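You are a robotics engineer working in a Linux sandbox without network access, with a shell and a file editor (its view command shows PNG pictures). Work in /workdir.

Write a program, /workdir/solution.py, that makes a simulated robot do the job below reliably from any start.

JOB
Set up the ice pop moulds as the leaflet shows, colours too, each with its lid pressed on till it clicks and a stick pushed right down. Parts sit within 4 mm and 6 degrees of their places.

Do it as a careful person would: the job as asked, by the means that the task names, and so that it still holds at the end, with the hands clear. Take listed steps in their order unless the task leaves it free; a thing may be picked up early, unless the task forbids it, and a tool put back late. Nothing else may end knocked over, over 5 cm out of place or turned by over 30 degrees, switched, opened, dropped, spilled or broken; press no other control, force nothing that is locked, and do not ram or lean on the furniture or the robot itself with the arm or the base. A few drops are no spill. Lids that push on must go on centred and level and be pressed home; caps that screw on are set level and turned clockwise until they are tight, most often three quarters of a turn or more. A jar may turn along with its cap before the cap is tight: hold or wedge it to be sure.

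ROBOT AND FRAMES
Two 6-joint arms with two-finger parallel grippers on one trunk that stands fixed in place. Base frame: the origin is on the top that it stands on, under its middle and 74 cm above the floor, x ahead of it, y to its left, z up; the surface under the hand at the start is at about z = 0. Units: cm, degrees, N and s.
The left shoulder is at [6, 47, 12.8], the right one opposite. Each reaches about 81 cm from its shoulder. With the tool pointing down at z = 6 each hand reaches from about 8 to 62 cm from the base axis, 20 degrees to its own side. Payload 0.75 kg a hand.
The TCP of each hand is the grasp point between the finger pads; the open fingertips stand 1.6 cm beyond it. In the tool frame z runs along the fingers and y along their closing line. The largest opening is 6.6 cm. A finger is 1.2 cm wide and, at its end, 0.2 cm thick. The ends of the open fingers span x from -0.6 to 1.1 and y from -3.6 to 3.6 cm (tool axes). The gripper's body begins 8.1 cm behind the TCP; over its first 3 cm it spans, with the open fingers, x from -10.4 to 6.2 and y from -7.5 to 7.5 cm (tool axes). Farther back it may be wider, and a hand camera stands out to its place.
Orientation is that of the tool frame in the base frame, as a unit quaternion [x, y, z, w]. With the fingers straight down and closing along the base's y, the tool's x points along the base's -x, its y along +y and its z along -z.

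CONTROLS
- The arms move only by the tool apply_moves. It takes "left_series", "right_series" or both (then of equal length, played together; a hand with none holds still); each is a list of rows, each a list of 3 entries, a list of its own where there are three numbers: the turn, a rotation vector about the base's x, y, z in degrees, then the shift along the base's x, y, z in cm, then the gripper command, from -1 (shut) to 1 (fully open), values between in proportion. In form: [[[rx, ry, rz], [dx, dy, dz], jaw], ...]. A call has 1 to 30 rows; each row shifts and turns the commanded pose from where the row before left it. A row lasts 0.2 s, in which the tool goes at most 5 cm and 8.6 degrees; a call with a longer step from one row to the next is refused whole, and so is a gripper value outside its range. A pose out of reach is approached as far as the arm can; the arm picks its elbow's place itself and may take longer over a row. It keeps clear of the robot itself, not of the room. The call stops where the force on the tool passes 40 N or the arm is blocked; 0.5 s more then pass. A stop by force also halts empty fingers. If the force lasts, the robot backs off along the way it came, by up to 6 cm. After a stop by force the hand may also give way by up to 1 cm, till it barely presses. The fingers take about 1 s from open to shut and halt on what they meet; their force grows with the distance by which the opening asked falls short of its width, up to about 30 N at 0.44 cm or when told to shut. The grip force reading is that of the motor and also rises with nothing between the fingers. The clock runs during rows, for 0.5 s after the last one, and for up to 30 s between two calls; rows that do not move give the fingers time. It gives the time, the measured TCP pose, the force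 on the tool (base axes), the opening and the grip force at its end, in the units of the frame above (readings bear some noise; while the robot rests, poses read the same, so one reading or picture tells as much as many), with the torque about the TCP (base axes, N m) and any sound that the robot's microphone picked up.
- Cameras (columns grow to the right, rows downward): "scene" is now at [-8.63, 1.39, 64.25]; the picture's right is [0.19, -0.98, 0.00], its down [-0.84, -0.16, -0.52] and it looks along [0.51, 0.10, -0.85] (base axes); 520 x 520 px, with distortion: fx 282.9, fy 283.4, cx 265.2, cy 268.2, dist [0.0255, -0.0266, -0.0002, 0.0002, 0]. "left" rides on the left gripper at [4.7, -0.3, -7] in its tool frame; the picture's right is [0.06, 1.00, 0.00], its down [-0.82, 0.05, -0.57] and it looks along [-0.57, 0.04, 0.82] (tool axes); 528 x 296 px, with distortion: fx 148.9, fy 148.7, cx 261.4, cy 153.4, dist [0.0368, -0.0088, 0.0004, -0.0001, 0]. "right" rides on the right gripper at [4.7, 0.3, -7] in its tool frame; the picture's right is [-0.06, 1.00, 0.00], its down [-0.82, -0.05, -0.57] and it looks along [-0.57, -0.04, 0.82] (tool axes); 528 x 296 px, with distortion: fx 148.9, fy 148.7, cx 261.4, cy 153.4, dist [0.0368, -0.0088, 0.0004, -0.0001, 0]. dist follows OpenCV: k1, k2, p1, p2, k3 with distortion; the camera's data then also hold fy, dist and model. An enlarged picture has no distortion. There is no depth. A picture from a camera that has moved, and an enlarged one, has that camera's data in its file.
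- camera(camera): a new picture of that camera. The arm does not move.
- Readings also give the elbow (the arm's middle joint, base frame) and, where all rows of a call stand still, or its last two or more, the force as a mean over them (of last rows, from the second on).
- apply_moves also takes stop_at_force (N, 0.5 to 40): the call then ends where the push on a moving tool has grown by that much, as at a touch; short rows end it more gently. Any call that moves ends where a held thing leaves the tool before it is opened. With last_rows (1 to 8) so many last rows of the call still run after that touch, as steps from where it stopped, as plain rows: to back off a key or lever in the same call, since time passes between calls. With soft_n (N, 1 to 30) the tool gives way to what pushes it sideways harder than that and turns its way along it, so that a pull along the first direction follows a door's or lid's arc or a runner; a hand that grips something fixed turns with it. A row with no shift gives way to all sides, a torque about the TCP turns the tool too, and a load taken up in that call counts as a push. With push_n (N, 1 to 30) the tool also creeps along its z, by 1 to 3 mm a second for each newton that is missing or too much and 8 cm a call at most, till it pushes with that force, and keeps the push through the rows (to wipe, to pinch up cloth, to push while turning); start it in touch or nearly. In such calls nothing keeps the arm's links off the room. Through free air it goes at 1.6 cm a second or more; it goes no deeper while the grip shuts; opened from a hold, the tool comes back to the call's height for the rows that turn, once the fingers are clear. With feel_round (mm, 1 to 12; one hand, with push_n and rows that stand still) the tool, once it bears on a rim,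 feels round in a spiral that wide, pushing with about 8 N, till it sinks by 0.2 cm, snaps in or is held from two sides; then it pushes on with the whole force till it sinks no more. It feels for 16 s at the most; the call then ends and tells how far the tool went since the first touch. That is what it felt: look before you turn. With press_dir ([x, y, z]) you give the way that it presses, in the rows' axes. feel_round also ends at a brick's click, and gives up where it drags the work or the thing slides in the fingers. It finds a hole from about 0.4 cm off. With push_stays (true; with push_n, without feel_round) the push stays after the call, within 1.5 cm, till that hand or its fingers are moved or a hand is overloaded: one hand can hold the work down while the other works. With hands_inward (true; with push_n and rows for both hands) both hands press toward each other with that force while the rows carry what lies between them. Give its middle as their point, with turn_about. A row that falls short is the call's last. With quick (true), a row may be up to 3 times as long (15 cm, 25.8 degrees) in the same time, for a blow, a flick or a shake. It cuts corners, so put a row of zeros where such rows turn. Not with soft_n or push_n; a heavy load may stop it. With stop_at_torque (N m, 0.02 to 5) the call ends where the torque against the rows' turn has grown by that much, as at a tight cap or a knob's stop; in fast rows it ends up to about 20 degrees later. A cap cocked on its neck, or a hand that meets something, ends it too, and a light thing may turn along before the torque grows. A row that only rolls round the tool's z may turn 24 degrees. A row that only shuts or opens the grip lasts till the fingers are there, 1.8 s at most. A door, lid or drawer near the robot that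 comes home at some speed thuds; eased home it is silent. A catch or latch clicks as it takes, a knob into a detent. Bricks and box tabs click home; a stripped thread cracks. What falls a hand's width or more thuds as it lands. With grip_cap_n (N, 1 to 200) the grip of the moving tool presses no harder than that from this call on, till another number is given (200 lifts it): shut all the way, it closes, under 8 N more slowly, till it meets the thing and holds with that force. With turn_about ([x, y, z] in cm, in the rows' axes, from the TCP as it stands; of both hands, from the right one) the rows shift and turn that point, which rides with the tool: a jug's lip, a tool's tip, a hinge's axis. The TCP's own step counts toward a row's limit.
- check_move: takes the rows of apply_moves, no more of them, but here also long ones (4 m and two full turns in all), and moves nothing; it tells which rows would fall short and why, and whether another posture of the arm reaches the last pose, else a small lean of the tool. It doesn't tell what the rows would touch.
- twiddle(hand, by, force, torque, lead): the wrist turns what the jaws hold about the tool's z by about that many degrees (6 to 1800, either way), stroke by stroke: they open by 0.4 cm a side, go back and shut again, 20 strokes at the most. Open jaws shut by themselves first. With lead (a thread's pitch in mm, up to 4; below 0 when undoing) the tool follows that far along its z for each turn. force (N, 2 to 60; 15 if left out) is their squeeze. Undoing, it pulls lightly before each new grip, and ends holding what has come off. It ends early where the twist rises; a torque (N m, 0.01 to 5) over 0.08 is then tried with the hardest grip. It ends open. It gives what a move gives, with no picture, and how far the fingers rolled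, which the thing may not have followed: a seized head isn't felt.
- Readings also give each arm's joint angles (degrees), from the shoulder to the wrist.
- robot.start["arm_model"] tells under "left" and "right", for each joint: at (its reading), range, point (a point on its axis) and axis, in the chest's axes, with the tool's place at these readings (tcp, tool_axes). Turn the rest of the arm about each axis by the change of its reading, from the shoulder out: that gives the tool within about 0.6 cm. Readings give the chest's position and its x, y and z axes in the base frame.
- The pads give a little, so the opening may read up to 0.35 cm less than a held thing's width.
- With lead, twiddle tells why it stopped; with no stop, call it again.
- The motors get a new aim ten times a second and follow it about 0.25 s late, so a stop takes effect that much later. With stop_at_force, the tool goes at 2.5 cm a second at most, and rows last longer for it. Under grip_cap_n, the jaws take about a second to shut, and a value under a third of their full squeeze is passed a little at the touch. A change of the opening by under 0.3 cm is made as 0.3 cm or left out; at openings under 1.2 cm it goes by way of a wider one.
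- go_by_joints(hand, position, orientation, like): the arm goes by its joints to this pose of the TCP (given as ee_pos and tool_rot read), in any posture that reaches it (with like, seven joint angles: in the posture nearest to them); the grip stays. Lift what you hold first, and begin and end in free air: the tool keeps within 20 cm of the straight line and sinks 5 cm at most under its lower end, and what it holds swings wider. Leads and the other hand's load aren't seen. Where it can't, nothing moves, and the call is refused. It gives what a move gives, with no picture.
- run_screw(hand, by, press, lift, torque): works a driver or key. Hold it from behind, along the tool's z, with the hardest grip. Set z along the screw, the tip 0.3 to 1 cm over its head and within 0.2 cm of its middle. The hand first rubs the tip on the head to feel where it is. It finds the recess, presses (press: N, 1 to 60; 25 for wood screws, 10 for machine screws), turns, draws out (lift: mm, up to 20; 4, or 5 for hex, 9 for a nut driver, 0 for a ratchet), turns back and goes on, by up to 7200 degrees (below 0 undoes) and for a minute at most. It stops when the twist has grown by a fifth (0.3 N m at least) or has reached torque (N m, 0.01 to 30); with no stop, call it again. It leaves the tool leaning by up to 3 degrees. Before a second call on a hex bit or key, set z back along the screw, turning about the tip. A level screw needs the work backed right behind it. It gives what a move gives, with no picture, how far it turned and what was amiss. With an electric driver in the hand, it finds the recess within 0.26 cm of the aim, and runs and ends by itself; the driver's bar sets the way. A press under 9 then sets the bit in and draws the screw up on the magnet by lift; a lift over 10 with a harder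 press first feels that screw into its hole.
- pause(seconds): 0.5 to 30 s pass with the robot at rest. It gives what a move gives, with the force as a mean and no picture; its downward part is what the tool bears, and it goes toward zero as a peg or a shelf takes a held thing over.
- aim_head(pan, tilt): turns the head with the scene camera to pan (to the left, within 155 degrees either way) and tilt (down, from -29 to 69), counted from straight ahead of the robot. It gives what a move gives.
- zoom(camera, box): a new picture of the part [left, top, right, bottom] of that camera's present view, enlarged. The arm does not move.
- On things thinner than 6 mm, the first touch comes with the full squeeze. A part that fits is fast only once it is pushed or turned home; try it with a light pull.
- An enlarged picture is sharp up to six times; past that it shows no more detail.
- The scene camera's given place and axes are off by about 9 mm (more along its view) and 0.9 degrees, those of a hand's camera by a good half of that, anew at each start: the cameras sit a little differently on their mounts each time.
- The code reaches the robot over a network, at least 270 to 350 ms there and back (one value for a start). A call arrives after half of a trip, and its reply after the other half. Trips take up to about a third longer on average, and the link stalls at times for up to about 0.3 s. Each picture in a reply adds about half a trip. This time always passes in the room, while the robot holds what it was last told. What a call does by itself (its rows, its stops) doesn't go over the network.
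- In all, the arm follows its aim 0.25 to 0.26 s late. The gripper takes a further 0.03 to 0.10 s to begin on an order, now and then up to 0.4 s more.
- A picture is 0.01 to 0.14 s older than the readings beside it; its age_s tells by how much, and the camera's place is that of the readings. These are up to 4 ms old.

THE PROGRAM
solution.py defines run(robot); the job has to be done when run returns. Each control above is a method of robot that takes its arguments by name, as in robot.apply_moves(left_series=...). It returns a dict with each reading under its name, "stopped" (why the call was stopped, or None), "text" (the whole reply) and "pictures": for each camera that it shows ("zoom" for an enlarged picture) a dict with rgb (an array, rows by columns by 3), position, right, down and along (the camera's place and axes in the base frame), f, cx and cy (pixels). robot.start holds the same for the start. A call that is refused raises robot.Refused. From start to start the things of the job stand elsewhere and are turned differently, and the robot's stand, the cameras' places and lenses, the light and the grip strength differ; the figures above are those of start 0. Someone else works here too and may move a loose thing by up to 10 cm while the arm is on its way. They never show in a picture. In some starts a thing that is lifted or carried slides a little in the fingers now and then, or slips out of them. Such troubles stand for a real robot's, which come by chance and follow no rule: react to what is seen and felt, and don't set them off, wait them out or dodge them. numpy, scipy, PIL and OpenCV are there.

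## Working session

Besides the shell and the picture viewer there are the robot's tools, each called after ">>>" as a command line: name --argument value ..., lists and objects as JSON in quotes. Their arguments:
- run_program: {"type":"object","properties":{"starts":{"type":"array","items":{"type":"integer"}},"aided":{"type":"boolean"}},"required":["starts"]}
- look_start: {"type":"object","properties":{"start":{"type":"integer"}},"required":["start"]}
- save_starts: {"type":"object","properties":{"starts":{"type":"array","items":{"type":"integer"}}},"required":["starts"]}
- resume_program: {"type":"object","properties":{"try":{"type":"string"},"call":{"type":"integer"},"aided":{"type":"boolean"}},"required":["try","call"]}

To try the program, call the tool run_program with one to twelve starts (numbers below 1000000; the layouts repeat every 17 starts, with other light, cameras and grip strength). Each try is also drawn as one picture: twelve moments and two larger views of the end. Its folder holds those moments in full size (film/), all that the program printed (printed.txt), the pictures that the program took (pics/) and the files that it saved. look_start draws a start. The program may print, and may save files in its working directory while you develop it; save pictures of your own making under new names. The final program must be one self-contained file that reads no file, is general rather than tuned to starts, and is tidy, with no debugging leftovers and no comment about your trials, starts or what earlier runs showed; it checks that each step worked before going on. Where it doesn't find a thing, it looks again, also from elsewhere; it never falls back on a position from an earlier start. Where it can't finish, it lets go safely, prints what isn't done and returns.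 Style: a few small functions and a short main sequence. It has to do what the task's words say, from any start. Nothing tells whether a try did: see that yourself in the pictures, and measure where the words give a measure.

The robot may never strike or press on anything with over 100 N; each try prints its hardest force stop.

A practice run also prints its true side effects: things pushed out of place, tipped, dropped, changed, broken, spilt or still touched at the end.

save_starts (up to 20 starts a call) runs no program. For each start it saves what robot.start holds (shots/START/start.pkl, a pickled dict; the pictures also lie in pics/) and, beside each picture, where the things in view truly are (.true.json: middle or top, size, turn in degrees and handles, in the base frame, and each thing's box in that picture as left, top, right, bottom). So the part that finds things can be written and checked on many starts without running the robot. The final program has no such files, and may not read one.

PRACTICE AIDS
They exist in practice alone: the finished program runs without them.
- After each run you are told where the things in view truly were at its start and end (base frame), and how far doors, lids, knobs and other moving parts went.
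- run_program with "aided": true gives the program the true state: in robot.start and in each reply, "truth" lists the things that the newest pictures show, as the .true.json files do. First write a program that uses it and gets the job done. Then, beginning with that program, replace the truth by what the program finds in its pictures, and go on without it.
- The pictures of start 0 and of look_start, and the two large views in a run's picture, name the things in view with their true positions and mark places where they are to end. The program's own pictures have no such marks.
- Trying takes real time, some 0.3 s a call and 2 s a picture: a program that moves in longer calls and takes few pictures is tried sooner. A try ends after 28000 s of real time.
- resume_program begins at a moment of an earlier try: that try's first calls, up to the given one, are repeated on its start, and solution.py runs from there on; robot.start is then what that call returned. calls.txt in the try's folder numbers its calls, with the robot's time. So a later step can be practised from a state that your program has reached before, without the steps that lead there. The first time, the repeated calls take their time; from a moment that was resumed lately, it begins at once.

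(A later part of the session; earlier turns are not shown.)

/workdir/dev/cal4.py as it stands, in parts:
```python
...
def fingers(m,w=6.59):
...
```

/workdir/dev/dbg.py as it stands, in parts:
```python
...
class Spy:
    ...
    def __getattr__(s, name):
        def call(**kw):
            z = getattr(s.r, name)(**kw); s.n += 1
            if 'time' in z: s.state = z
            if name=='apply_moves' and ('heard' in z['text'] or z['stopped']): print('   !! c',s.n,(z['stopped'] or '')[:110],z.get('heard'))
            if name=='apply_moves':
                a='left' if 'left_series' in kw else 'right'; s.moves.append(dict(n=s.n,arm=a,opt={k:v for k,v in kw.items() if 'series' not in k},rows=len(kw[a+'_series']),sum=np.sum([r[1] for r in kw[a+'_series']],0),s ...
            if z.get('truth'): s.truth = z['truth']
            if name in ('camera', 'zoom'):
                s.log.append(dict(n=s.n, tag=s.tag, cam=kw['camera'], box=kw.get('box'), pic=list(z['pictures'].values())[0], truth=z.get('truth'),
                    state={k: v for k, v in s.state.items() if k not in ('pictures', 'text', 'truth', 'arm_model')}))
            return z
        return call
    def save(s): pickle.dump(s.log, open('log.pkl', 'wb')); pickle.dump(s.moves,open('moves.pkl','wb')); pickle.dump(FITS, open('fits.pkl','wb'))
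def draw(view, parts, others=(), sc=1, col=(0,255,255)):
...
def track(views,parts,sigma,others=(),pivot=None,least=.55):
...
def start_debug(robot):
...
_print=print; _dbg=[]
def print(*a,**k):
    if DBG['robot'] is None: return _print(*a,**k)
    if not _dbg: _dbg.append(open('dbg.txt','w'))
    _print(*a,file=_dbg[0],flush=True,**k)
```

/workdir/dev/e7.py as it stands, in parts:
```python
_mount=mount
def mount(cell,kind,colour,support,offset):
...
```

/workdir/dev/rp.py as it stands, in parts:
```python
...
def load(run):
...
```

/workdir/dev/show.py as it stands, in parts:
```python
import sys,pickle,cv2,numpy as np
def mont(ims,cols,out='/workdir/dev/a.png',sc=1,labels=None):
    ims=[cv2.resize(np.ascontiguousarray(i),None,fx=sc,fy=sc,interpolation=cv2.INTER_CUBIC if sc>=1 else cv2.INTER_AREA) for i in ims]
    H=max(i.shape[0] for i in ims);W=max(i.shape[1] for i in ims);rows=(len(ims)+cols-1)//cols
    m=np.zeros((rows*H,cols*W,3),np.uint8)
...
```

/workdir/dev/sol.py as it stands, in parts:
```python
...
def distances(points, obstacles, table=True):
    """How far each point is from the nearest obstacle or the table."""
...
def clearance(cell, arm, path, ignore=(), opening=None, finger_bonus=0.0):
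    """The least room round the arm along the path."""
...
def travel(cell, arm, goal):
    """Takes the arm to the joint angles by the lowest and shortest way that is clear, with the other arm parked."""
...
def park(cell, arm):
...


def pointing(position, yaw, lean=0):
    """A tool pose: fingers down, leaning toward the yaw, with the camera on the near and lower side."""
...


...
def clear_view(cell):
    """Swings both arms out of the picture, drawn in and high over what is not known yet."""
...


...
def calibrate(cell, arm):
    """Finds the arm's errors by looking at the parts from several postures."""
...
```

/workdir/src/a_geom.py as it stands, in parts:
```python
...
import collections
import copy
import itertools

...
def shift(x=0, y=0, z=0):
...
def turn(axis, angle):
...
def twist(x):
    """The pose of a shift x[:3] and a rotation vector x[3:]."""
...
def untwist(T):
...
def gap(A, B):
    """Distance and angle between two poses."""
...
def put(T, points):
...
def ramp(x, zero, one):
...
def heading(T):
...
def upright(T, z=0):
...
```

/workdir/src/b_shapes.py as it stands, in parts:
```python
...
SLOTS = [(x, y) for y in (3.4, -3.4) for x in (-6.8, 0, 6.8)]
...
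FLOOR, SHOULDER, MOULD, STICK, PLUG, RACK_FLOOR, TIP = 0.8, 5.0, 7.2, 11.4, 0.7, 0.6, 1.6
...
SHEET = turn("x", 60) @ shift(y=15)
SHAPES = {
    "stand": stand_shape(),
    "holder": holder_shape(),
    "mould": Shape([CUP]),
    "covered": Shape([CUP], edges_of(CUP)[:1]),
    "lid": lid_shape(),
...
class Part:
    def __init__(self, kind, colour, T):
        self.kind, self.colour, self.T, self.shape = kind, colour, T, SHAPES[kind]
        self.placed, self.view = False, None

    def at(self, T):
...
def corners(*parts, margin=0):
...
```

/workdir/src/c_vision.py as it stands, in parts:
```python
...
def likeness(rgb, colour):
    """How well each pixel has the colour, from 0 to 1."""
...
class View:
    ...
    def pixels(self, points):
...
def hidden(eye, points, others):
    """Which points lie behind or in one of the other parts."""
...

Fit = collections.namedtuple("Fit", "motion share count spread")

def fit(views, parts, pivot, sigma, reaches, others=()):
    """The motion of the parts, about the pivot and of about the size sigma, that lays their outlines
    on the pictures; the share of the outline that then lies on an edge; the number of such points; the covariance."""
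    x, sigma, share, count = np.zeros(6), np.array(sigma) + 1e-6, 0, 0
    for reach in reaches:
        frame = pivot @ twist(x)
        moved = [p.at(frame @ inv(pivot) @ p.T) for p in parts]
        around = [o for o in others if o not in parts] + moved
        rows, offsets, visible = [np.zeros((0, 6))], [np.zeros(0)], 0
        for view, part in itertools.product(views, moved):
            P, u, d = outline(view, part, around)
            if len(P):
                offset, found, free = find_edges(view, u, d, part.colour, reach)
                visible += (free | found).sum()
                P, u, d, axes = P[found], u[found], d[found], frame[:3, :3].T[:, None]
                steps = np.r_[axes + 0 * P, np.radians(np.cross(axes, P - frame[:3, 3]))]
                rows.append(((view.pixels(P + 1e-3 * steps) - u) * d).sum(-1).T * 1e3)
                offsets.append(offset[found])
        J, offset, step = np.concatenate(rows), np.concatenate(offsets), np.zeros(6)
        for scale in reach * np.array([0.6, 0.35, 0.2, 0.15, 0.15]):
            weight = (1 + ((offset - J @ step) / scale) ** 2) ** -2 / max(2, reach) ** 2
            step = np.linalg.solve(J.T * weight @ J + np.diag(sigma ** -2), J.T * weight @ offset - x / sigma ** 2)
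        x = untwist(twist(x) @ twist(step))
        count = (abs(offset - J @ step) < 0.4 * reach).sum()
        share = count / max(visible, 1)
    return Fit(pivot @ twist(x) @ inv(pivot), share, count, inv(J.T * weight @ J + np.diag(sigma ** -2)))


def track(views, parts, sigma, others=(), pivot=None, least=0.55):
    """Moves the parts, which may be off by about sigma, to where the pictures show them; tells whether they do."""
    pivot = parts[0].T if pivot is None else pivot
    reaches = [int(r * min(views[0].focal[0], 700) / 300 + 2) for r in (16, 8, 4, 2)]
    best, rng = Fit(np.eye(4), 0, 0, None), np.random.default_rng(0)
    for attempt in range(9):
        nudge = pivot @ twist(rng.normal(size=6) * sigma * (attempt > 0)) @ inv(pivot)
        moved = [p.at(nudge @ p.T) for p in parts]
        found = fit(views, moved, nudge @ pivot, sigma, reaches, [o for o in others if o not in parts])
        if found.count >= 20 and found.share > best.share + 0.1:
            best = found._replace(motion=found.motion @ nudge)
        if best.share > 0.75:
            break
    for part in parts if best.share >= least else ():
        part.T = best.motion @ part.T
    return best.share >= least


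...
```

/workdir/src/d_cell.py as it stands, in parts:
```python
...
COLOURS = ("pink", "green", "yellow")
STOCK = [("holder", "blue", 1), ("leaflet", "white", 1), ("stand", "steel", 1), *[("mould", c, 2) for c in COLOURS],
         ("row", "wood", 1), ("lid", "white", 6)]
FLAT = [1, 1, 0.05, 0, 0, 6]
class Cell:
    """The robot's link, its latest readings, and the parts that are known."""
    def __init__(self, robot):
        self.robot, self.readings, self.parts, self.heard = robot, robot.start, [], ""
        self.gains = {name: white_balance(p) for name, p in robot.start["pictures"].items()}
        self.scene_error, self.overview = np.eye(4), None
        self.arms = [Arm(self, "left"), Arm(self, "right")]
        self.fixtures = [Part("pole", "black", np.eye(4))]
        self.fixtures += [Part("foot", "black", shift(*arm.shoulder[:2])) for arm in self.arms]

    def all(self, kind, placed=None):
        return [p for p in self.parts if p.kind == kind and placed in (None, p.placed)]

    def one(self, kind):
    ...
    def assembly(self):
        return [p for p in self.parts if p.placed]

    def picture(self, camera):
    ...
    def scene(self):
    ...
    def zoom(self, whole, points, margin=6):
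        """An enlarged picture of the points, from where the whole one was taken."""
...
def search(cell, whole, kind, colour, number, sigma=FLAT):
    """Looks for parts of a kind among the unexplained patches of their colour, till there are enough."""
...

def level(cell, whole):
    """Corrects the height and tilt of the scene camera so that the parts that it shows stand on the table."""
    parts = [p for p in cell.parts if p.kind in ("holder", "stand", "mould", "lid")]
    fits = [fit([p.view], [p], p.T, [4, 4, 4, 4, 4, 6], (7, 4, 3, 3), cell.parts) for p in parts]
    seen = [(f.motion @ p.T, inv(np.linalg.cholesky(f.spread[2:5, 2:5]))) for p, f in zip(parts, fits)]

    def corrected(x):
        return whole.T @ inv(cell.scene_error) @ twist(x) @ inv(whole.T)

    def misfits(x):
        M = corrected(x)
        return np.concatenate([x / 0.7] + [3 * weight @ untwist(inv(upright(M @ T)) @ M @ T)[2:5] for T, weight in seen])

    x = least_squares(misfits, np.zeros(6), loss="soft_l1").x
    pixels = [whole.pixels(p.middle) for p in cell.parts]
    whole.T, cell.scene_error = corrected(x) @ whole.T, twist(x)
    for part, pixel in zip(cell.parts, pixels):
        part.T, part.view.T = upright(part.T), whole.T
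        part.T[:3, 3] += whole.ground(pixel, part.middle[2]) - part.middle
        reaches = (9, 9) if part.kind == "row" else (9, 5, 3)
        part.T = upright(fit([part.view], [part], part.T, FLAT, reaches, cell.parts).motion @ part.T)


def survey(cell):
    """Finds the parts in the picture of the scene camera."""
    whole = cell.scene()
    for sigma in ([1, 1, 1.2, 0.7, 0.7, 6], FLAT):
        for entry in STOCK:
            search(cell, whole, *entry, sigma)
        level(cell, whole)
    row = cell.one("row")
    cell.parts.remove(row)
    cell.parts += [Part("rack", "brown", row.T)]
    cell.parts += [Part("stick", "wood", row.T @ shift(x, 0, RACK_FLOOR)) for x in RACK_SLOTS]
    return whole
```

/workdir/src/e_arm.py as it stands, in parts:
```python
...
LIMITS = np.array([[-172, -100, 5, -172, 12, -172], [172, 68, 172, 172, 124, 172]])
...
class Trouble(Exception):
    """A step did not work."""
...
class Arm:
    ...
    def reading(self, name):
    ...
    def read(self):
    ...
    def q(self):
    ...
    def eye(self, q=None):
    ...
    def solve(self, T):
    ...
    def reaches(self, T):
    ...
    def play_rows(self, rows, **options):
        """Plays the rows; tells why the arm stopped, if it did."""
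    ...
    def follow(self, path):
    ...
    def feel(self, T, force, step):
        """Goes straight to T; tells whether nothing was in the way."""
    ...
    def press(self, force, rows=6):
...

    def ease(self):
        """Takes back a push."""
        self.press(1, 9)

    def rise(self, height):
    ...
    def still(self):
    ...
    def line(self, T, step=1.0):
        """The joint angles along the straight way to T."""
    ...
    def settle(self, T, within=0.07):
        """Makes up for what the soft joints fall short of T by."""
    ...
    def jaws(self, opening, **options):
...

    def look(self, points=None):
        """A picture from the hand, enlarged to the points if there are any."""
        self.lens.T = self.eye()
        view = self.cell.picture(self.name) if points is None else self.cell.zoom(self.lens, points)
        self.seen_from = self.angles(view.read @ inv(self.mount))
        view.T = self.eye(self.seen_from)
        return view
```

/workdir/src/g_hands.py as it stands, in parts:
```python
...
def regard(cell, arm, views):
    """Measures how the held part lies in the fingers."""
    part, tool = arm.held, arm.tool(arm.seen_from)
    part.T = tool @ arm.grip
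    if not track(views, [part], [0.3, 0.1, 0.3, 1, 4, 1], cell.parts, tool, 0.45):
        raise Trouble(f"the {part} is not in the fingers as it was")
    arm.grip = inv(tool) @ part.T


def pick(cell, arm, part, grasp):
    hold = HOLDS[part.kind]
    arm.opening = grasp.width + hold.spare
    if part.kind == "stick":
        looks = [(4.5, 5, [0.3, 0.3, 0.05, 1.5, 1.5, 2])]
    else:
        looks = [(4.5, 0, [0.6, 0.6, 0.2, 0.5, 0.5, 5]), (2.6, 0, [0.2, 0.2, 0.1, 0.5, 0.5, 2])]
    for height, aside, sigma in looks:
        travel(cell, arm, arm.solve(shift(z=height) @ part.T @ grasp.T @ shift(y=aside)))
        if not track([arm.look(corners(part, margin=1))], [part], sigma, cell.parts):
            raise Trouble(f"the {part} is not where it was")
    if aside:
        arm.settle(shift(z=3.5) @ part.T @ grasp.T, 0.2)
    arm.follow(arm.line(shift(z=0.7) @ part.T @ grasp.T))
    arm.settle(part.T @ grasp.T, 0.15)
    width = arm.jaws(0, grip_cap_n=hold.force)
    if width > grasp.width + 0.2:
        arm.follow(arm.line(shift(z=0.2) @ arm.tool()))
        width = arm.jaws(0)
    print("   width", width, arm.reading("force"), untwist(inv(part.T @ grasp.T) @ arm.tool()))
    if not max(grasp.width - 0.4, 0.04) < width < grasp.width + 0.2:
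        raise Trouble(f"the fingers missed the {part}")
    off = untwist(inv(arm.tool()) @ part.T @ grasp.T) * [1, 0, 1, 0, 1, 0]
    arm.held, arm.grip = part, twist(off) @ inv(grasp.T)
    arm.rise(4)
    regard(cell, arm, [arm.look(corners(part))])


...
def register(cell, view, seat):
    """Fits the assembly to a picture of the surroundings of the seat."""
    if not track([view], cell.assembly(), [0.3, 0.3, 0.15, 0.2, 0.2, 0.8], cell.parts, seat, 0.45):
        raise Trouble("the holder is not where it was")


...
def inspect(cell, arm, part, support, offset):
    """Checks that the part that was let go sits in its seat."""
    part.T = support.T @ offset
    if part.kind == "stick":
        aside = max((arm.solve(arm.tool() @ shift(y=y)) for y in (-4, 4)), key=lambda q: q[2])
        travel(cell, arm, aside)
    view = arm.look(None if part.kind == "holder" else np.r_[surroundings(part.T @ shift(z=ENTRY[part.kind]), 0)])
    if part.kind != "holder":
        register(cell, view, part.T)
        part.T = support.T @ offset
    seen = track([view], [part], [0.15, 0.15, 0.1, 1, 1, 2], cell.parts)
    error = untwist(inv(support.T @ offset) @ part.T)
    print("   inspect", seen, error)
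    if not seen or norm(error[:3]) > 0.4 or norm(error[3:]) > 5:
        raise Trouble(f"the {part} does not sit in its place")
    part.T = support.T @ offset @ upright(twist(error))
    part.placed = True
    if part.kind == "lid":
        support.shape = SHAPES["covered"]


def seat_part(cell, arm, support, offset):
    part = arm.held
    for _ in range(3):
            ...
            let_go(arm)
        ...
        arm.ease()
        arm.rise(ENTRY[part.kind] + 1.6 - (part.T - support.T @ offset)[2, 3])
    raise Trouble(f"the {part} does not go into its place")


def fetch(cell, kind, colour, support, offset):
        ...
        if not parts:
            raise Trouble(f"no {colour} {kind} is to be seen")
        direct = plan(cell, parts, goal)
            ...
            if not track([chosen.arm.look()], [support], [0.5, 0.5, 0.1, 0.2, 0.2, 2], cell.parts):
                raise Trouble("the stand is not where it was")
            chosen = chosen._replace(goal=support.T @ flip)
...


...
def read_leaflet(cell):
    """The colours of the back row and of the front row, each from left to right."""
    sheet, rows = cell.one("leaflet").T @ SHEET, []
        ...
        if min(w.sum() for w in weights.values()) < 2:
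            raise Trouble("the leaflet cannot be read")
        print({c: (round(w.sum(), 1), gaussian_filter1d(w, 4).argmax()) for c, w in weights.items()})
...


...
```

>>> resume_program --try "017_start104" --call 79

```text
start 104: the program ran to its end; ended at 165 s after 2 calls; force stops 0; side effects: pm holder is still touched; picture: runs/019_start104/film.png
truly, at the start (base frame, cm): ice pop mould stand middle [16.1, 11.8, 3.1], turned 89.0 degrees; mould holder middle [53.9, -2.5, 1.2], turned -180.0 degrees; pink ice pop mould middle [23.9, 29.4, 3.6], turned 79.0 degrees; yellow ice pop mould middle [28.2, 15.8, 3.6], turned -91.0 degrees; green ice pop mould middle [42.9, 28.0, 3.6], turned 32.0 degrees; green ice pop mould middle [29.8, 33.1, 3.6], turned -20.0 degrees; pink ice pop mould middle [31.2, 43.4, 3.6], turned -57.0 degrees; yellow ice pop mould middle [39.3, 11.9, 3.6], turned -115.0 degrees; ice pop stick middle [45.3, -18.1, 6.3], turned -59.0 degrees; ice pop stick middle [47.2, -20.9, 6.3], turned -59.0 degrees; ice pop stick middle [48.9, -23.9, 6.3], turned -59.0 degrees; ice pop stick middle [50.5, -26.9, 6.3], turned -59.0 degrees; ice pop stick middle [52.4, -29.7, 6.3], turned -59.0 degrees; ice pop stick middle [54.1, -32.7, 6.3], turned -59.0 degrees; mould lid middle [21.5, -6.3, 1.1], turned 115.0 degrees; mould lid middle [26.4, -22.8, 1.1], turned 70.0 degrees
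truly, at the end (base frame, cm): ice pop mould stand middle [16.1, 11.8, 3.1], turned 89.0 degrees; mould holder middle [16.2, 11.8, 6.2], turned -91.0 degrees; pink ice pop mould middle [23.9, 29.4, 3.6], turned 79.0 degrees; yellow ice pop mould middle [28.2, 15.8, 3.6], turned -91.0 degrees; green ice pop mould middle [42.9, 28.0, 3.6], turned 32.0 degrees; green ice pop mould middle [29.8, 33.1, 3.6], turned -20.0 degrees; pink ice pop mould middle [31.2, 43.4, 3.6], turned -57.0 degrees; yellow ice pop mould middle [39.3, 11.9, 3.6], turned -115.0 degrees; ice pop stick middle [45.3, -18.1, 6.3], turned -59.0 degrees; ice pop stick middle [47.2, -20.9, 6.3], turned -59.0 degrees; ice pop stick middle [48.9, -23.9, 6.3], turned -59.0 degrees; ice pop stick middle [50.5, -26.9, 6.3], turned -59.0 degrees; ice pop stick middle [52.4, -29.7, 6.3], turned -59.0 degrees; ice pop stick middle [54.1, -32.7, 6.3], turned -59.0 degrees; mould lid middle [21.5, -6.3, 1.1], turned 115.0 degrees; mould lid middle [26.4, -22.8, 1.1], turned 70.0 degrees
start 151.3 [16.49, 11.68, 8.24] [0.1, -0.2, 1.2] 0.73 stopped in row 7 (right hand): the force on the tool changed by as much as was asked; the commanded pose now lies on the row's line, as far along as the tool got None
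feel 161.6 [16.75, 11.12, 7.16] [1.5, -0.1, 0.2] 0.73 stopped in row 3 (right hand): it sank and bears again, or is held from two sides; the commanded pose is now the measured one None
['time: 161.6', 'the right tool went since the first touch: [0.24, -0.64, -1.1]', 'head pan, tilt: [5.8, 56.2]', 'stopped in row 3 (right hand): it sank and bears again, or is held from two sides; the commanded pose is now the measured one'] ['stopped', 'text', 'time', 'the right tool went since the first touch', 'head pan, tilt', 'stopped in row 3 (right hand)', 'pictures']
ease 164.4 [16.76, 11.18, 7.16] [-1.2, -1.2, 1.5] 0.73 None None
```

>>> resume_program --try "017_start117" --call 78

```text
start 117: the program ran to its end; ended at 146 s after 2 calls; force stops 0; side effects: pm holder is still touched; picture: runs/020_start117/film.png
truly, at the start (base frame, cm): ice pop mould stand middle [23.0, 13.3, 3.1], turned -174.0 degrees; mould holder middle [48.5, 13.3, 1.2], turned -85.0 degrees; pink ice pop mould middle [23.3, 50.1, 3.6], turned -123.0 degrees; yellow ice pop mould middle [23.5, 27.8, 3.6], turned -62.0 degrees; green ice pop mould middle [24.2, 35.2, 3.6], turned 73.0 degrees; green ice pop mould middle [37.5, 41.0, 3.6], turned -24.0 degrees; pink ice pop mould middle [29.1, 53.5, 3.6], turned -82.0 degrees; yellow ice pop mould middle [39.7, 31.3, 3.6], turned 84.0 degrees; ice pop stick middle [46.8, -4.0, 6.3], turned -86.0 degrees; ice pop stick middle [47.3, -7.4, 6.3], turned -86.0 degrees; ice pop stick middle [47.5, -10.8, 6.3], turned -86.0 degrees; ice pop stick middle [47.5, -14.2, 6.3], turned -86.0 degrees; ice pop stick middle [47.9, -17.6, 6.3], turned -86.0 degrees; ice pop stick middle [48.2, -21.0, 6.3], turned -86.0 degrees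; mould lid middle [24.1, -3.5, 1.1], turned 167.0 degrees; mould lid middle [39.9, -18.6, 1.1], turned -75.0 degrees
truly, at the end (base frame, cm): ice pop mould stand middle [23.0, 13.3, 3.1], turned -174.0 degrees; mould holder middle [23.1, 13.2, 6.2], turned -174.0 degrees; pink ice pop mould middle [23.3, 50.1, 3.6], turned -123.0 degrees; yellow ice pop mould middle [23.5, 27.8, 3.6], turned -62.0 degrees; green ice pop mould middle [24.2, 35.2, 3.6], turned 73.0 degrees; green ice pop mould middle [37.5, 41.0, 3.6], turned -24.0 degrees; pink ice pop mould middle [29.1, 53.5, 3.6], turned -82.0 degrees; yellow ice pop mould middle [39.7, 31.3, 3.6], turned 84.0 degrees; ice pop stick middle [46.8, -4.0, 6.3], turned -86.0 degrees; ice pop stick middle [47.3, -7.4, 6.3], turned -86.0 degrees; ice pop stick middle [47.5, -10.8, 6.3], turned -86.0 degrees; ice pop stick middle [47.5, -14.2, 6.3], turned -86.0 degrees; ice pop stick middle [47.9, -17.6, 6.3], turned -86.0 degrees; ice pop stick middle [48.2, -21.0, 6.3], turned -86.0 degrees; mould lid middle [24.1, -3.5, 1.1], turned 167.0 degrees; mould lid middle [39.9, -18.6, 1.1], turned -75.0 degrees
start 134.3 [22.6, 13.27, 8.58] [-0.1, -0.4, 1.0] 0.72 stopped in row 5 (left hand): the force on the tool changed by as much as was asked; the commanded pose now lies on the row's line, as far along as the tool got None
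feel 143.5 [23.22, 13.22, 7.43] [0.1, 0.8, -0.4] 0.72 stopped in row 3 (left hand): it sank and bears again, or is held from two sides; the commanded pose is now the measured one None
['time: 143.5', 'the left tool went since the first touch: [0.69, -0.1, -1.12]', 'head pan, tilt: [10.7, 56.2]', 'stopped in row 3 (left hand): it sank and bears again, or is held from two sides; the commanded pose is now the measured one'] ['stopped', 'text', 'time', 'the left tool went since the first touch', 'head pan, tilt', 'stopped in row 3 (left hand)', 'pictures']
ease 146.1 [23.22, 13.22, 7.43] [-1.1, 0.7, 1.0] 0.72 None None
```

```bash
cd /workdir; cp -r src bak/src_017; rm src/g_hands.py
cat > src/g_plan.py <<'E'


# ---------------------------------------------------------------- choosing a grasp and a route

Hold = collections.namedtuple("Hold", "height widths spare force lean")
HOLDS = {"holder": Hold(0.8, (0.8,), 2.7, 200, 15), "mould": Hold(MOULD - 1.7, (2.6, 4.5), 1.6, 12, 0),
         "lid": Hold(1.15, (1.3, 1.95), 1.6, 200, 0), "stick": Hold(STICK - 2.3, (0.2, 1.0), 1.6, 200, 0)}
HALF_TURNS = [np.eye(4), turn("z", 180)]
Grasp = collections.namedtuple("Grasp", "T width cost")
Plan = collections.namedtuple("Plan", "cost arm part grasp seat")
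NO_PLAN = Plan(np.inf, None, None, None, None)


class Seat(collections.namedtuple("Seat", "support offset depth")):
    """A place at an offset from its support, or on the table, and how far a part goes down into it."""

    @property
    def T(self):
        return self.support.T @ self.offset if self.support else self.offset


def slot_of(lid):
    return Seat(lid, shift(z=-6.25), 8.4)


def occupant(cell, kind, seat):
    return next((p for p in cell.all(kind, True) if norm(p.T[:3, 3] - seat.T[:3, 3]) < 2), None)


def grasps(kind):
    """The tool's poses in the part's frame by which it can be held, the best first."""
    hold, found = HOLDS[kind], []
    offsets = (0, -1.8) if kind == "holder" else (0,)
    for (across, width), yaw, lean, x in itertools.product(enumerate(hold.widths), (0, 180), range(-30, 61, 5), offsets):
        sine = np.sin(np.radians(lean))
        T = turn("z", yaw + 90 * across) @ pointing((x + 0.7 * sine, 0, hold.height + 0.7 * abs(sine)), 0, lean)
        found.append(Grasp(T @ shift(z=-TIP), width, across - x + ((lean - hold.lean) / 25) ** 2 + (lean < 0) * 0.2))
    return sorted(found, key=lambda grasp: grasp.cost)


def awkwardness(cell, arm, part, T, opening, rise):
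    """The cost of a tool pose that is reached from straight above; infinite where it will not do."""
    ends = [T, shift(z=rise) @ T]
    if not all(arm.reaches(end) for end in ends):
        return np.inf
    path = [arm.solve(end) for end in ends]
    room = clearance(cell, arm, path, [part], opening, 0.45).min()
    margin = min(np.minimum(q - LIMITS[0], LIMITS[1] - q).min() for q in path)
    stretch = ramp(min(q[2] for q in path), 45, 25)
    return np.inf if room < 0.4 else 1.5 * ramp(room, 1.0, 0.4) + ramp(margin, 12, 0) + stretch


def lift_of(part):
    return part.seat.depth + 2 if part.seat else 4


def plan(cell, parts, seat, limit=np.inf):
    """The cheapest arm, part, grasp and way round that bring one of the parts to the seat."""
    best, kind = NO_PLAN._replace(cost=limit), parts[0].kind
    for grasp, arm, flip in itertools.product(grasps(kind), cell.arms, HALF_TURNS):
        if grasp.cost >= best.cost:
            break
        cost = grasp.cost + awkwardness(cell, arm, None, seat.T @ flip @ grasp.T, grasp.width + 1.4, seat.depth + 2)
        for part in parts if cost < best.cost else ():
            total = cost + awkwardness(cell, arm, part, part.T @ grasp.T, grasp.width + HOLDS[kind].spare, lift_of(part))
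            total += sum(tried.arm is arm and tried.part is part and gap(tried.grasp.T, grasp.T)[1] < 12 for tried in cell.failed)
            if total < best.cost:
                best = Plan(total, arm, part, grasp, seat._replace(offset=seat.offset @ flip))
    return best if best.arm else NO_PLAN


def free_spots(cell, part):
    """Seats on the table with room for the part and a hand, those that suit both arms first."""
    points = np.mgrid[12:50:3, -36:37:3, 9:10].reshape(3, -1).T.astype(float)
    others = [p for p in cell.parts + cell.fixtures if p is not part]
    room = distances(points * [1, 1, 0] + [0, 0, 1], others, table=False) - norm(part.shape.corners[:, :2], axis=1).max()
    far = np.max([norm(points - arm.shoulder, axis=1) for arm in cell.arms], axis=0)
    order = np.argsort(far - 2 * np.minimum(room, 5))
    return [Seat(None, shift(*points[i, :2]) @ turn("z", 90), 0) for i in order if room[i] > 1.5][:12]


def route(cell, parts, seat):
    """The first leg of the best way to the seat: straight there, or to where the part can be taken anew."""
    best = plan(cell, parts, seat)
    if parts[0].kind == "stick":
        extra, stops = 3, [slot_of(lid) for lid in cell.all("lid", True) if lid is not seat.support]
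        stops = [stop for stop in stops if not occupant(cell, "stick", stop)]
    else:
        extra, stops = 2, free_spots(cell, parts[0])
    for stop in stops:
        second = plan(cell, [parts[0].at(stop.T)], seat, best.cost - extra)
        first = plan(cell, parts, stop, best.cost - extra - second.cost)
        if first.arm:
            best = first._replace(cost=first.cost + second.cost + extra)
    if not best.arm:
        raise Trouble(f"no hand can bring the {parts[0]} to its place")
    return best
E
cat > src/h_hands.py <<'E'


# ---------------------------------------------------------------- taking and letting go

def regard(cell, arm, views=None):
    """Measures how the held part lies in the fingers."""
    part = arm.held
    views = views or [arm.look(corners(part, margin=0.5))]
    tool = arm.tool(arm.seen_from)
    part.T = tool @ arm.grip
    if not arm.grips() or not track(views, [part], [0.3, 0.1, 0.3, 1, 4, 1], cell.parts, tool, 0.5):
        raise Trouble(f"the {part} is not in the fingers as it was")
    arm.grip = inv(tool) @ part.T


def approach(cell, arm, part, grasp):
    """Brings the open fingers round the part, looking at it on the way."""
    if part.kind == "stick":
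        looks = [(4.5, 5, [0.3, 0.3, 0.05, 1.5, 1.5, 2]), (2.9, 3.5, [0.1, 0.1, 0.05, 0.7, 0.7, 1])]
    else:
        looks = [(4.5, 0, [0.6, 0.6, 0.2, 0.5, 0.5, 5]), (2.6, 0, [0.2, 0.2, 0.1, 0.5, 0.5, 2])]
    for height, aside, sigma in looks:
        travel(cell, arm, arm.solve(shift(z=height) @ part.T @ grasp.T @ shift(y=aside)))
        if not track([arm.look(corners(part, margin=3 * sigma[0]))], [part], sigma, cell.parts):
            raise Trouble(f"the {part} is not where it was")
    if aside:
        arm.settle(shift(z=3.2) @ part.T @ grasp.T, 0.2)
    arm.follow(arm.line(shift(z=0.7) @ part.T @ grasp.T))
    arm.settle(part.T @ grasp.T, 0.15)


def pick(cell, arm, part, grasp):
    hold = HOLDS[part.kind]
    arm.opening = grasp.width + hold.spare
    approach(cell, arm, part, grasp)
    if arm.jaws(0, grip_cap_n=hold.force) > grasp.width + 0.2:
        arm.follow(arm.line(shift(z=0.2) @ arm.tool()))
    print("   width", arm.reading("grip_width"), arm.reading("force"), untwist(inv(part.T @ grasp.T) @ arm.tool()))
    if not arm.grips(grasp.width):
        raise Trouble(f"the fingers missed the {part}")
    slack = untwist(inv(arm.tool()) @ part.T @ grasp.T) * [1, 0, 1, 0, 1, 0]  # the jaws centre and square the part
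    arm.held, arm.grip, lift, part.seat = part, twist(slack) @ inv(grasp.T), lift_of(part), None
    arm.rise(lift)
    regard(cell, arm)


def let_go(arm):
    arm.jaws(arm.reading("grip_width") + 1.4)
    arm.held = None
    arm.rise(4)


def set_down(cell, arm, spot):
    part = arm.held
    travel(cell, arm, arm.solve(shift(z=3) @ spot @ inv(arm.grip)))
    with contextlib.suppress(Trouble):
        regard(cell, arm)
    arm.follow(arm.line(shift(z=1.5) @ spot @ inv(arm.grip)))
    arm.feel(shift(z=0.2) @ spot @ inv(arm.grip), 4, 0.3)
    arm.press(2)
    arm.ease()
    part.T = upright(part.T)
    let_go(arm)


# ---------------------------------------------------------------- seating a part

def register(cell, view, seat):
    """Fits the assembly to a picture of the surroundings of the seat."""
    if not track([view], cell.assembly(), [0.3, 0.3, 0.15, 0.2, 0.2, 0.8], cell.parts, seat.T, 0.45):
        raise Trouble("the holder is not where it was")


def surroundings(seat):
    return put(seat.T, list(itertools.product((-4.5, 4.5), (-4.5, 4.5), [seat.depth])))


def side_view(cell, part, support):
    """An enlarged picture from the scene camera, lined up with the support; none where that is hidden."""
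    view, mark = cell.zoom(cell.overview, corners(part, support, margin=1.5)), support.at(support.T)
    if not track([view], [mark], [0.2, 0.2, 0, 0, 0, 0], [p for p in cell.parts if p is not support], least=0.7):
        return []
    view.T = support.T @ inv(mark.T) @ view.T
    return [view]


def compare(cell, arm, seat):
    """Measures the held part and its seat, in the same pictures as far as can be."""
    part = arm.held
    if part.kind == "holder":
        if not still_there(cell, seat.support):
            raise Trouble("the stand is not where it was")
        return regard(cell, arm)
    views = [arm.look(np.r_[surroundings(seat), corners(part)])]
    register(cell, views[0], seat)
    if part.kind == "stick":
        track(views, [seat.support], [0.1, 0.1, 0.03, 0.3, 0.3, 1], cell.parts)
        views += side_view(cell, part, seat.support)
    if part.kind != "mould":
        regard(cell, arm, views)


def over(arm, seat, height):
    """The tool's pose in which the held part is at a height over its seat."""
    return shift(z=height) @ seat.T @ inv(arm.grip)


def offside(part, seat):
    return untwist(inv(seat.T) @ part.T)


def line_up(cell, arm, seat):
    """Brings the held part just over its seat."""
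    if arm.held.kind == "mould":  # it mirrors the holder, so it is measured beside it
        beside = np.copysign(10, put(inv(seat.support.T), arm.shoulder)[1]) - seat.offset[1, 3]
        travel(cell, arm, arm.solve(shift(*beside * seat.support.T[:3, 1]) @ over(arm, seat, seat.depth + 4.5)))
        regard(cell, arm)
    travel(cell, arm, arm.solve(over(arm, seat, seat.depth + 2)))
    for height in (1.1, 0.5):
        compare(cell, arm, seat)
        arm.follow(arm.line(over(arm, seat, seat.depth + height), 0.4))
    for _ in range(3):
        if norm(offside(arm.held, seat)[:2]) > 0.13:
            arm.follow(arm.line(over(arm, seat, seat.depth + 0.4), 0.4))
    print("   over", offside(arm.held, seat))


def slide_in(arm, seat):
    """Lowers a mould or a stick, gently at first; tells whether it has gone down to the bottom."""
    steps = [(seat.depth - 1.5, 4, 0.2)] + [(h, 9, 0.5) for h in np.arange(0.3, seat.depth - 2, 2)[::-1]]
    for height, force, step in steps:
        free = arm.feel(over(arm, seat, height), force, step) or offside(arm.held, seat)[2] < 0.6
        free = free or arm.feel(over(arm, seat, height), force, step)
        print("   down", height, free, offside(arm.held, seat), arm.reading("force"))
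        if not free and offside(arm.held, seat)[2] > 0.6:
            return False
    arm.press(2 if arm.held.kind == "mould" else 10, 8)
    arm.ease()
    print("   home", offside(arm.held, seat))
    return offside(arm.held, seat)[2] < 0.4


def drop_on_pins(arm, seat):
    arm.feel(over(arm, seat, 0.3), 5, 0.2)
    if offside(arm.held, seat)[2] > 0.55:
        arm.feel_round(6, 6)
    arm.press(3)
    arm.ease()
    print("   home", offside(arm.held, seat))
    return offside(arm.held, seat)[2] < 0.55


def snap_on(cell, arm, seat):
    cell.heard = ""
    arm.feel(over(arm, seat, 0.1), 5, 0.2)
    for force in (8, 14, 20, 25, 30, 30):
        arm.press(force)
        print("   press", force, offside(arm.held, seat), arm.reading("force"), cell.heard)
        if "snap" in cell.heard or offside(arm.held, seat)[2] > 0.45:
            break
    arm.ease()
    return "snap" in cell.heard


def inspect(cell, arm, part, seat):
    """Checks that the part that was let go sits in its seat."""
    if part.kind == "stick":
        travel(cell, arm, max((arm.solve(arm.tool() @ shift(y=y)) for y in (-4, 4)), key=lambda q: q[2]))
    view = arm.look(None if part.kind == "holder" else np.r_[surroundings(seat), corners(part)])
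    if part.kind != "holder":
        register(cell, view, seat)
        part.T = seat.T
    seen = track([view], [part], [0.2, 0.2, 0.1, 1, 1, 2], cell.parts)
    error = offside(part, seat)
    print("   inspect", seen, error)
    if not seen or error[2] > 0.45 or norm(error[:2]) > 1.2 or norm(error[3:]) > (2.5 if part.kind == "holder" else 5):
        raise Trouble(f"the {part} does not sit in its place")
    part.T, part.seat = seat.T @ upright(twist(error)), seat
    if part.kind == "holder":
        seat.support.T = part.T @ inv(seat.offset)
    if part.kind == "lid":
        seat.support.shape = SHAPES["covered"]


def seat_part(cell, arm, seat):
    part = arm.held
    for _ in range(4):
        line_up(cell, arm, seat)
        if (drop_on_pins(arm, seat) if part.kind == "holder" else snap_on(cell, arm, seat) if part.kind == "lid"
                else slide_in(arm, seat)):
            let_go(arm)
            return inspect(cell, arm, part, seat)
        arm.rise(seat.depth + 2.5 - offside(part, seat)[2])
    raise Trouble(f"the {part} does not go into its place")


def carry(cell, leg):
    """Moves a part as planned."""
    print("plan", leg.part, leg.arm.name, round(leg.cost, 2), leg.grasp.width, round(leg.grasp.cost, 2), leg.seat.support)
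    cell.failed.append(leg)
    pick(cell, leg.arm, leg.part, leg.grasp)
    if leg.seat.support:
        seat_part(cell, leg.arm, leg.seat)
    else:
        set_down(cell, leg.arm, leg.seat.T)
    cell.failed.pop()
E
cat > src/i_job.py <<'E'


# ---------------------------------------------------------------- after a mishap

def empty_hand(cell, arm):
    """Puts down what the hand still holds, and lifts it clear."""
    if arm.held and arm.grips():
        arm.rise(3)
        spots = [spot.T @ turn("z", yaw) for spot in free_spots(cell, arm.held) for yaw in range(0, 360, 45)]
        set_down(cell, arm, min(spots, key=lambda T: awkwardness(cell, arm, None, T @ inv(arm.grip), arm.opening, 4)))
    elif arm.opening == 0:
        let_go(arm)
    if arm.tool()[2, 3] < 12:
        arm.rise(12 - arm.tool()[2, 3])


def look_around(cell):
    """Searches with the hands' cameras for what the scene camera has not shown."""
    for arm, (out, waist) in itertools.product(cell.arms, [(35, 60), (40, 20), (35, 100), (48, 50), (35, -15)]):
        if not missing(cell):
            return
        place = put(shift(*arm.shoulder[:2]) @ turn("z", arm.side * waist), [out, 0, 22])
        goal = arm.solve(pointing(place, arm.side * waist, -10))
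        if clearance(cell, arm, [goal]).min() > 4:
            travel(cell, arm, goal)
            find(cell, arm.look())


def take_stock(cell):
    """Forgets the loose parts that are not where they were, and looks for them."""
    for arm in cell.arms:
        park(cell, arm)
    whole = cell.scene()
    cell.parts = [p for p in cell.parts if p.kind not in HOLDS or p.seat or still_there(cell, p)]
    find(cell, whole)
    look_around(cell)


def recover(cell):
    for arm in cell.arms:
        empty_hand(cell, arm)
    take_stock(cell)


# ---------------------------------------------------------------- the job

def read_leaflet(cell):
    """The colours of the back row and of the front row, each from left to right."""
    sheet, rows = cell.one("leaflet").T @ SHEET, []
    for left in (0.5, 10.3):
        x, y = np.meshgrid(np.arange(left, left + 9.5, 0.1), np.arange(0.5, 7.5, 0.1))
        points = put(sheet, np.stack([x, y, 0 * x], -1))
        view = cell.zoom(cell.overview, points.reshape(-1, 3))
        panel = cv2.remap(view.rgb, view.pixels(points).astype(np.float32), None, cv2.INTER_LINEAR)
        strength = (1 - panel.min(2) / (panel.max(2) + 1)) ** 6
        weights = {c: (likeness(panel, c) * strength).sum(0) for c in COLOURS}
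        print({c: (round(float(w.sum()), 1), int(gaussian_filter1d(w, 4).argmax())) for c, w in weights.items()})
        if min(w.sum() for w in weights.values()) < 2:
            raise Trouble("the leaflet cannot be read")
        rows.append(sorted(COLOURS, key=lambda c: gaussian_filter1d(weights[c], 4).argmax()))
    return rows


def mount(cell, kind, colour, seat):
    """Fills the seat with a part of that kind and colour, starting afresh after each mishap."""
    parts = []
    for _ in range(10):
        if occupant(cell, kind, seat):
            return occupant(cell, kind, seat)
        try:
            parts = parts or [p for p in cell.all(kind, False) if p.colour == colour]
            if not parts:
                raise Trouble(f"no {colour} {kind} is to be seen")
            leg = route(cell, parts, seat)
            carry(cell, leg)
            parts = [leg.part]
        except Trouble as trouble:
            print(f"Trying again: {trouble}.")
            parts = []
            recover(cell)
    raise Trouble(f"a {colour} {kind} could not be put in its place")


def farthest_first(seats, arm):
    return sorted(seats, key=lambda seat: -norm(seat.T[:3, 3] - arm.shoulder))


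def assemble(cell, rows):
    left, right = cell.arms
    holder = mount(cell, "holder", "blue", Seat(cell.one("stand"), shift(z=SHOULDER), 1.1))
    way = HALF_TURNS[int(holder.T[1, 0] > 0)]
    for colours, slots in zip(rows, (SLOTS[:3], SLOTS[3:])):
        seats = [Seat(holder, way @ shift(*slot, FLOOR - SHOULDER), 4.6) for slot in slots]
        for colour, seat in sorted(zip(colours, seats), key=lambda pair: -norm(pair[1].T[:3, 3] - left.shoulder)):
            mount(cell, "mould", colour, seat)
    for seat in farthest_first([Seat(mould, shift(z=6.6), 0.6) for mould in cell.all("mould", True)], right):
        mount(cell, "lid", "white", seat)
    for seat in farthest_first([slot_of(lid) for lid in cell.all("lid", True)], right):
        mount(cell, "stick", "wood", seat)
E
python3 - <<'E'
def sub(p,a,b):
    s=open(p).read(); assert a in s,(p,a); open(p,'w').write(s.replace(a,b))
sub('src/a_geom.py','import copy\n','import contextlib\nimport copy\n')
sub('src/b_shapes.py','self.placed, self.view = False, None','self.seat = self.view = None')
sub('src/d_cell.py','''placed in (None, p.placed)]''','''placed in (None, bool(p.seat))]''')
sub('src/d_cell.py','''        return [p for p in self.parts if p.placed]''','''        return [p for p in self.parts if p.seat or p.kind == "stand"]''')
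sub('src/d_cell.py','''self.scene_error, self.overview = np.eye(4), None''','''self.scene_error, self.overview, self.failed = np.eye(4), None, []''')
sub('src/d_cell.py','''def level(cell, whole):''','''def missing(cell):
    stock = [entry for entry in STOCK if entry[0] != "row" or not cell.all("rack")]
    return [(kind, colour, n) for kind, colour, n in stock if sum(p.colour == colour for p in cell.all(kind)) < n]


def find(cell, whole, sigma=FLAT):
    for entry in missing(cell):
        search(cell, whole, *entry, sigma)


def still_there(cell, part):
    """Whether the scene camera shows the part where it is thought to be, as far as it can see that place."""
    view = cell.zoom(cell.overview, corners(part, margin=1.5))
    found = fit([view], [part], part.T, [0.4, 0.4, 0.1, 1, 1, 3], (14, 9, 5, 4), cell.parts)
    print("   still there", part, round(found.share, 2), found.visible)
    return found.share > 0.4 or found.visible < 30


def level(cell, whole):''')
sub('src/d_cell.py','''        for entry in STOCK:
            search(cell, whole, *entry, sigma)
        level''','''        find(cell, whole, sigma)
        level''')
sub('src/c_vision.py','"motion share count spread"','"motion share count visible spread"')
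sub('src/c_vision.py','share, count, inv(J.T','share, count, visible, inv(J.T')
sub('src/c_vision.py','Fit(np.eye(4), 0, 0, None)','Fit(np.eye(4), 0, 0, 0, None)')
sub('src/c_vision.py','''    for attempt in range(9):
        nudge = pivot @ twist(rng.normal(size=6) * sigma * (attempt > 0)) @ inv(pivot)''','''    for spread in [0] + [1] * 8 + [2.2] * (16 if len(parts) == 1 else 4):
        nudge = pivot @ twist(rng.normal(size=6) * sigma * spread) @ inv(pivot)''')
sub('src/e_arm.py','''    def ease(self):''','''    def feel_round(self, force, width):
        self.play_rows([self.still()] * 3, push_n=force, press_dir=[0, 0, -1], feel_round=width)

    def ease(self):''')
sub('src/e_arm.py','''    def look(self''','''    def grips(self, width=None):
        """Whether there is something between the shut fingers, of that width if one is given."""
        low, high = (0, 6) if width is None else (width - 0.4, width + 0.2)
        return max(low, 0.04) < self.reading("grip_width") < high

    def look(self''')
s=open('dev/dbg.py').read()
i=s.index('_mount=mount')
s=s[:i]+'''_carry=carry; CK={}
def carry(cell,leg):
    r=DBG['robot']; r.tag=leg.part.kind; print('CARRY c',r.n,'t',cell.readings['time'])
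    keep=cell.robot,cell.readings,cell.overview; cell.robot=cell.readings=cell.overview=None
    for a in cell.arms: a.lens.rgb=None
    for p in cell.parts: p.view=None
    shapes=[p.shape for p in cell.parts+cell.fixtures]
    for p in cell.parts+cell.fixtures: p.shape=[k for k,v in SHAPES.items() if v is p.shape][0]
    CK[r.n]=dumps((cell,DBG.get('rows')))
    for p,sh in zip(cell.parts+cell.fixtures,shapes): p.shape=sh
    cell.robot,cell.readings,cell.overview=keep
    return _carry(cell,leg)
import io
class _P(pickle.Pickler):
    def persistent_id(s,o): return o.__name__ if isinstance(o,type) and o.__name__ in ('Cell','Arm','Part','View','Seat','Plan','Grasp') else None
    def reducer_override(s,o):
        if isinstance(o,tuple) and hasattr(o,'_fields'): return type(o),tuple(o)
        return NotImplemented
class _U(pickle.Unpickler):
    def persistent_load(s,n): return globals()[n]
def dumps(o):
    f=io.BytesIO(); _P(f).dump(o); return f.getvalue()
def restore(robot,blob):
    cell,rows=_U(io.BytesIO(blob)).load(); cell.robot=robot
    for p in cell.parts+cell.fixtures: p.shape=SHAPES[p.shape]
    if robot is not None: cell.readings=robot.start; cell.scene()
    return cell,rows
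_recover=recover
def recover(cell):
    r=DBG['robot']; r.tag='recover'; print('RECOVER c',r.n); cell.picture('left'); cell.picture('right'); cell.picture('scene'); DBG['rec']=DBG.get('rec',0)+1
    if DBG['rec']>DBG.get('max',6): raise SystemError('too many')
    _recover(cell); cv2.imwrite(f"stock{DBG['rec']}.jpg",draw(cell.overview,cell.parts,cell.parts,2)[:,:,::-1]); print('   missing',missing(cell))
'''
s=s.replace("pickle.dump(s.moves,","pickle.dump(CK,open('ck.pkl','wb')); pickle.dump(s.moves,")
s=s.replace("    _print(*a,file=_dbg[0],flush=True,**k)\n","    _print(*a,file=_dbg[0],flush=True,**k)\n    if str(a[0]).startswith(('Trying','TROUBLE','DONE','Not done')): _print(*a)\n")
open('dev/dbg.py','w').write(s)
open('dev/e7.py','w').write('''BLOB=None
def run(robot):
    robot=start_debug(robot); t0=time.process_time()
    try:
        if BLOB: cell,rows=restore(robot,BLOB); DBG['rows']=rows
        else:
            cell=Cell(robot); clear_view(cell); robot.tag='survey'; whole=survey(cell)
            for p in cell.parts: print(p,p.T[:3,3],round(heading(p.T),1))
            cv2.imwrite('survey.png',draw(whole,cell.parts,cell.parts,2)[:,:,::-1])
            DBG['rows']=rows=read_leaflet(cell); print(rows)
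            robot.tag='cal'
            for arm in cell.arms[::-1]: calibrate(cell,arm)
            look_around(cell)
        assemble(cell,rows)
        for arm in cell.arms: park(cell,arm)
        print('DONE')
    except (Trouble,SystemError) as e:
        print('TROUBLE',e)
        cell.picture('left'); cell.picture('right'); cell.scene()
    finally: print('cpu',time.process_time()-t0); robot.save()
''')
open('dev/resume.py','w').write('''import sys,pickle
run,call=sys.argv[1],int(sys.argv[2]); ck=pickle.load(open(f'/workdir/runs/{run}/ck.pkl','rb')); n=max(k for k in ck if k<=call)
s=open('/workdir/solution.py').read().replace('BLOB=None','BLOB='+repr(ck[n])); open('/workdir/solution.py','w').write(s); print('resume',run,'at',n)
''')
E
dev/build.sh dbg.py e7.py; grep -n "placed" src/*.py | head; python3 -m pyflakes solution.py 2>&1 | head
```

```text
1353 solution.py
src/d_cell.py:20:    def all(self, kind, placed=None):
src/d_cell.py:21:        return [p for p in self.parts if p.kind == kind and placed in (None, bool(p.seat))]
python3.13: No module named pyflakesTraceback (most recent call last):
  File "<stdin>", line 48, in <module>
ValueError: substring not found
```

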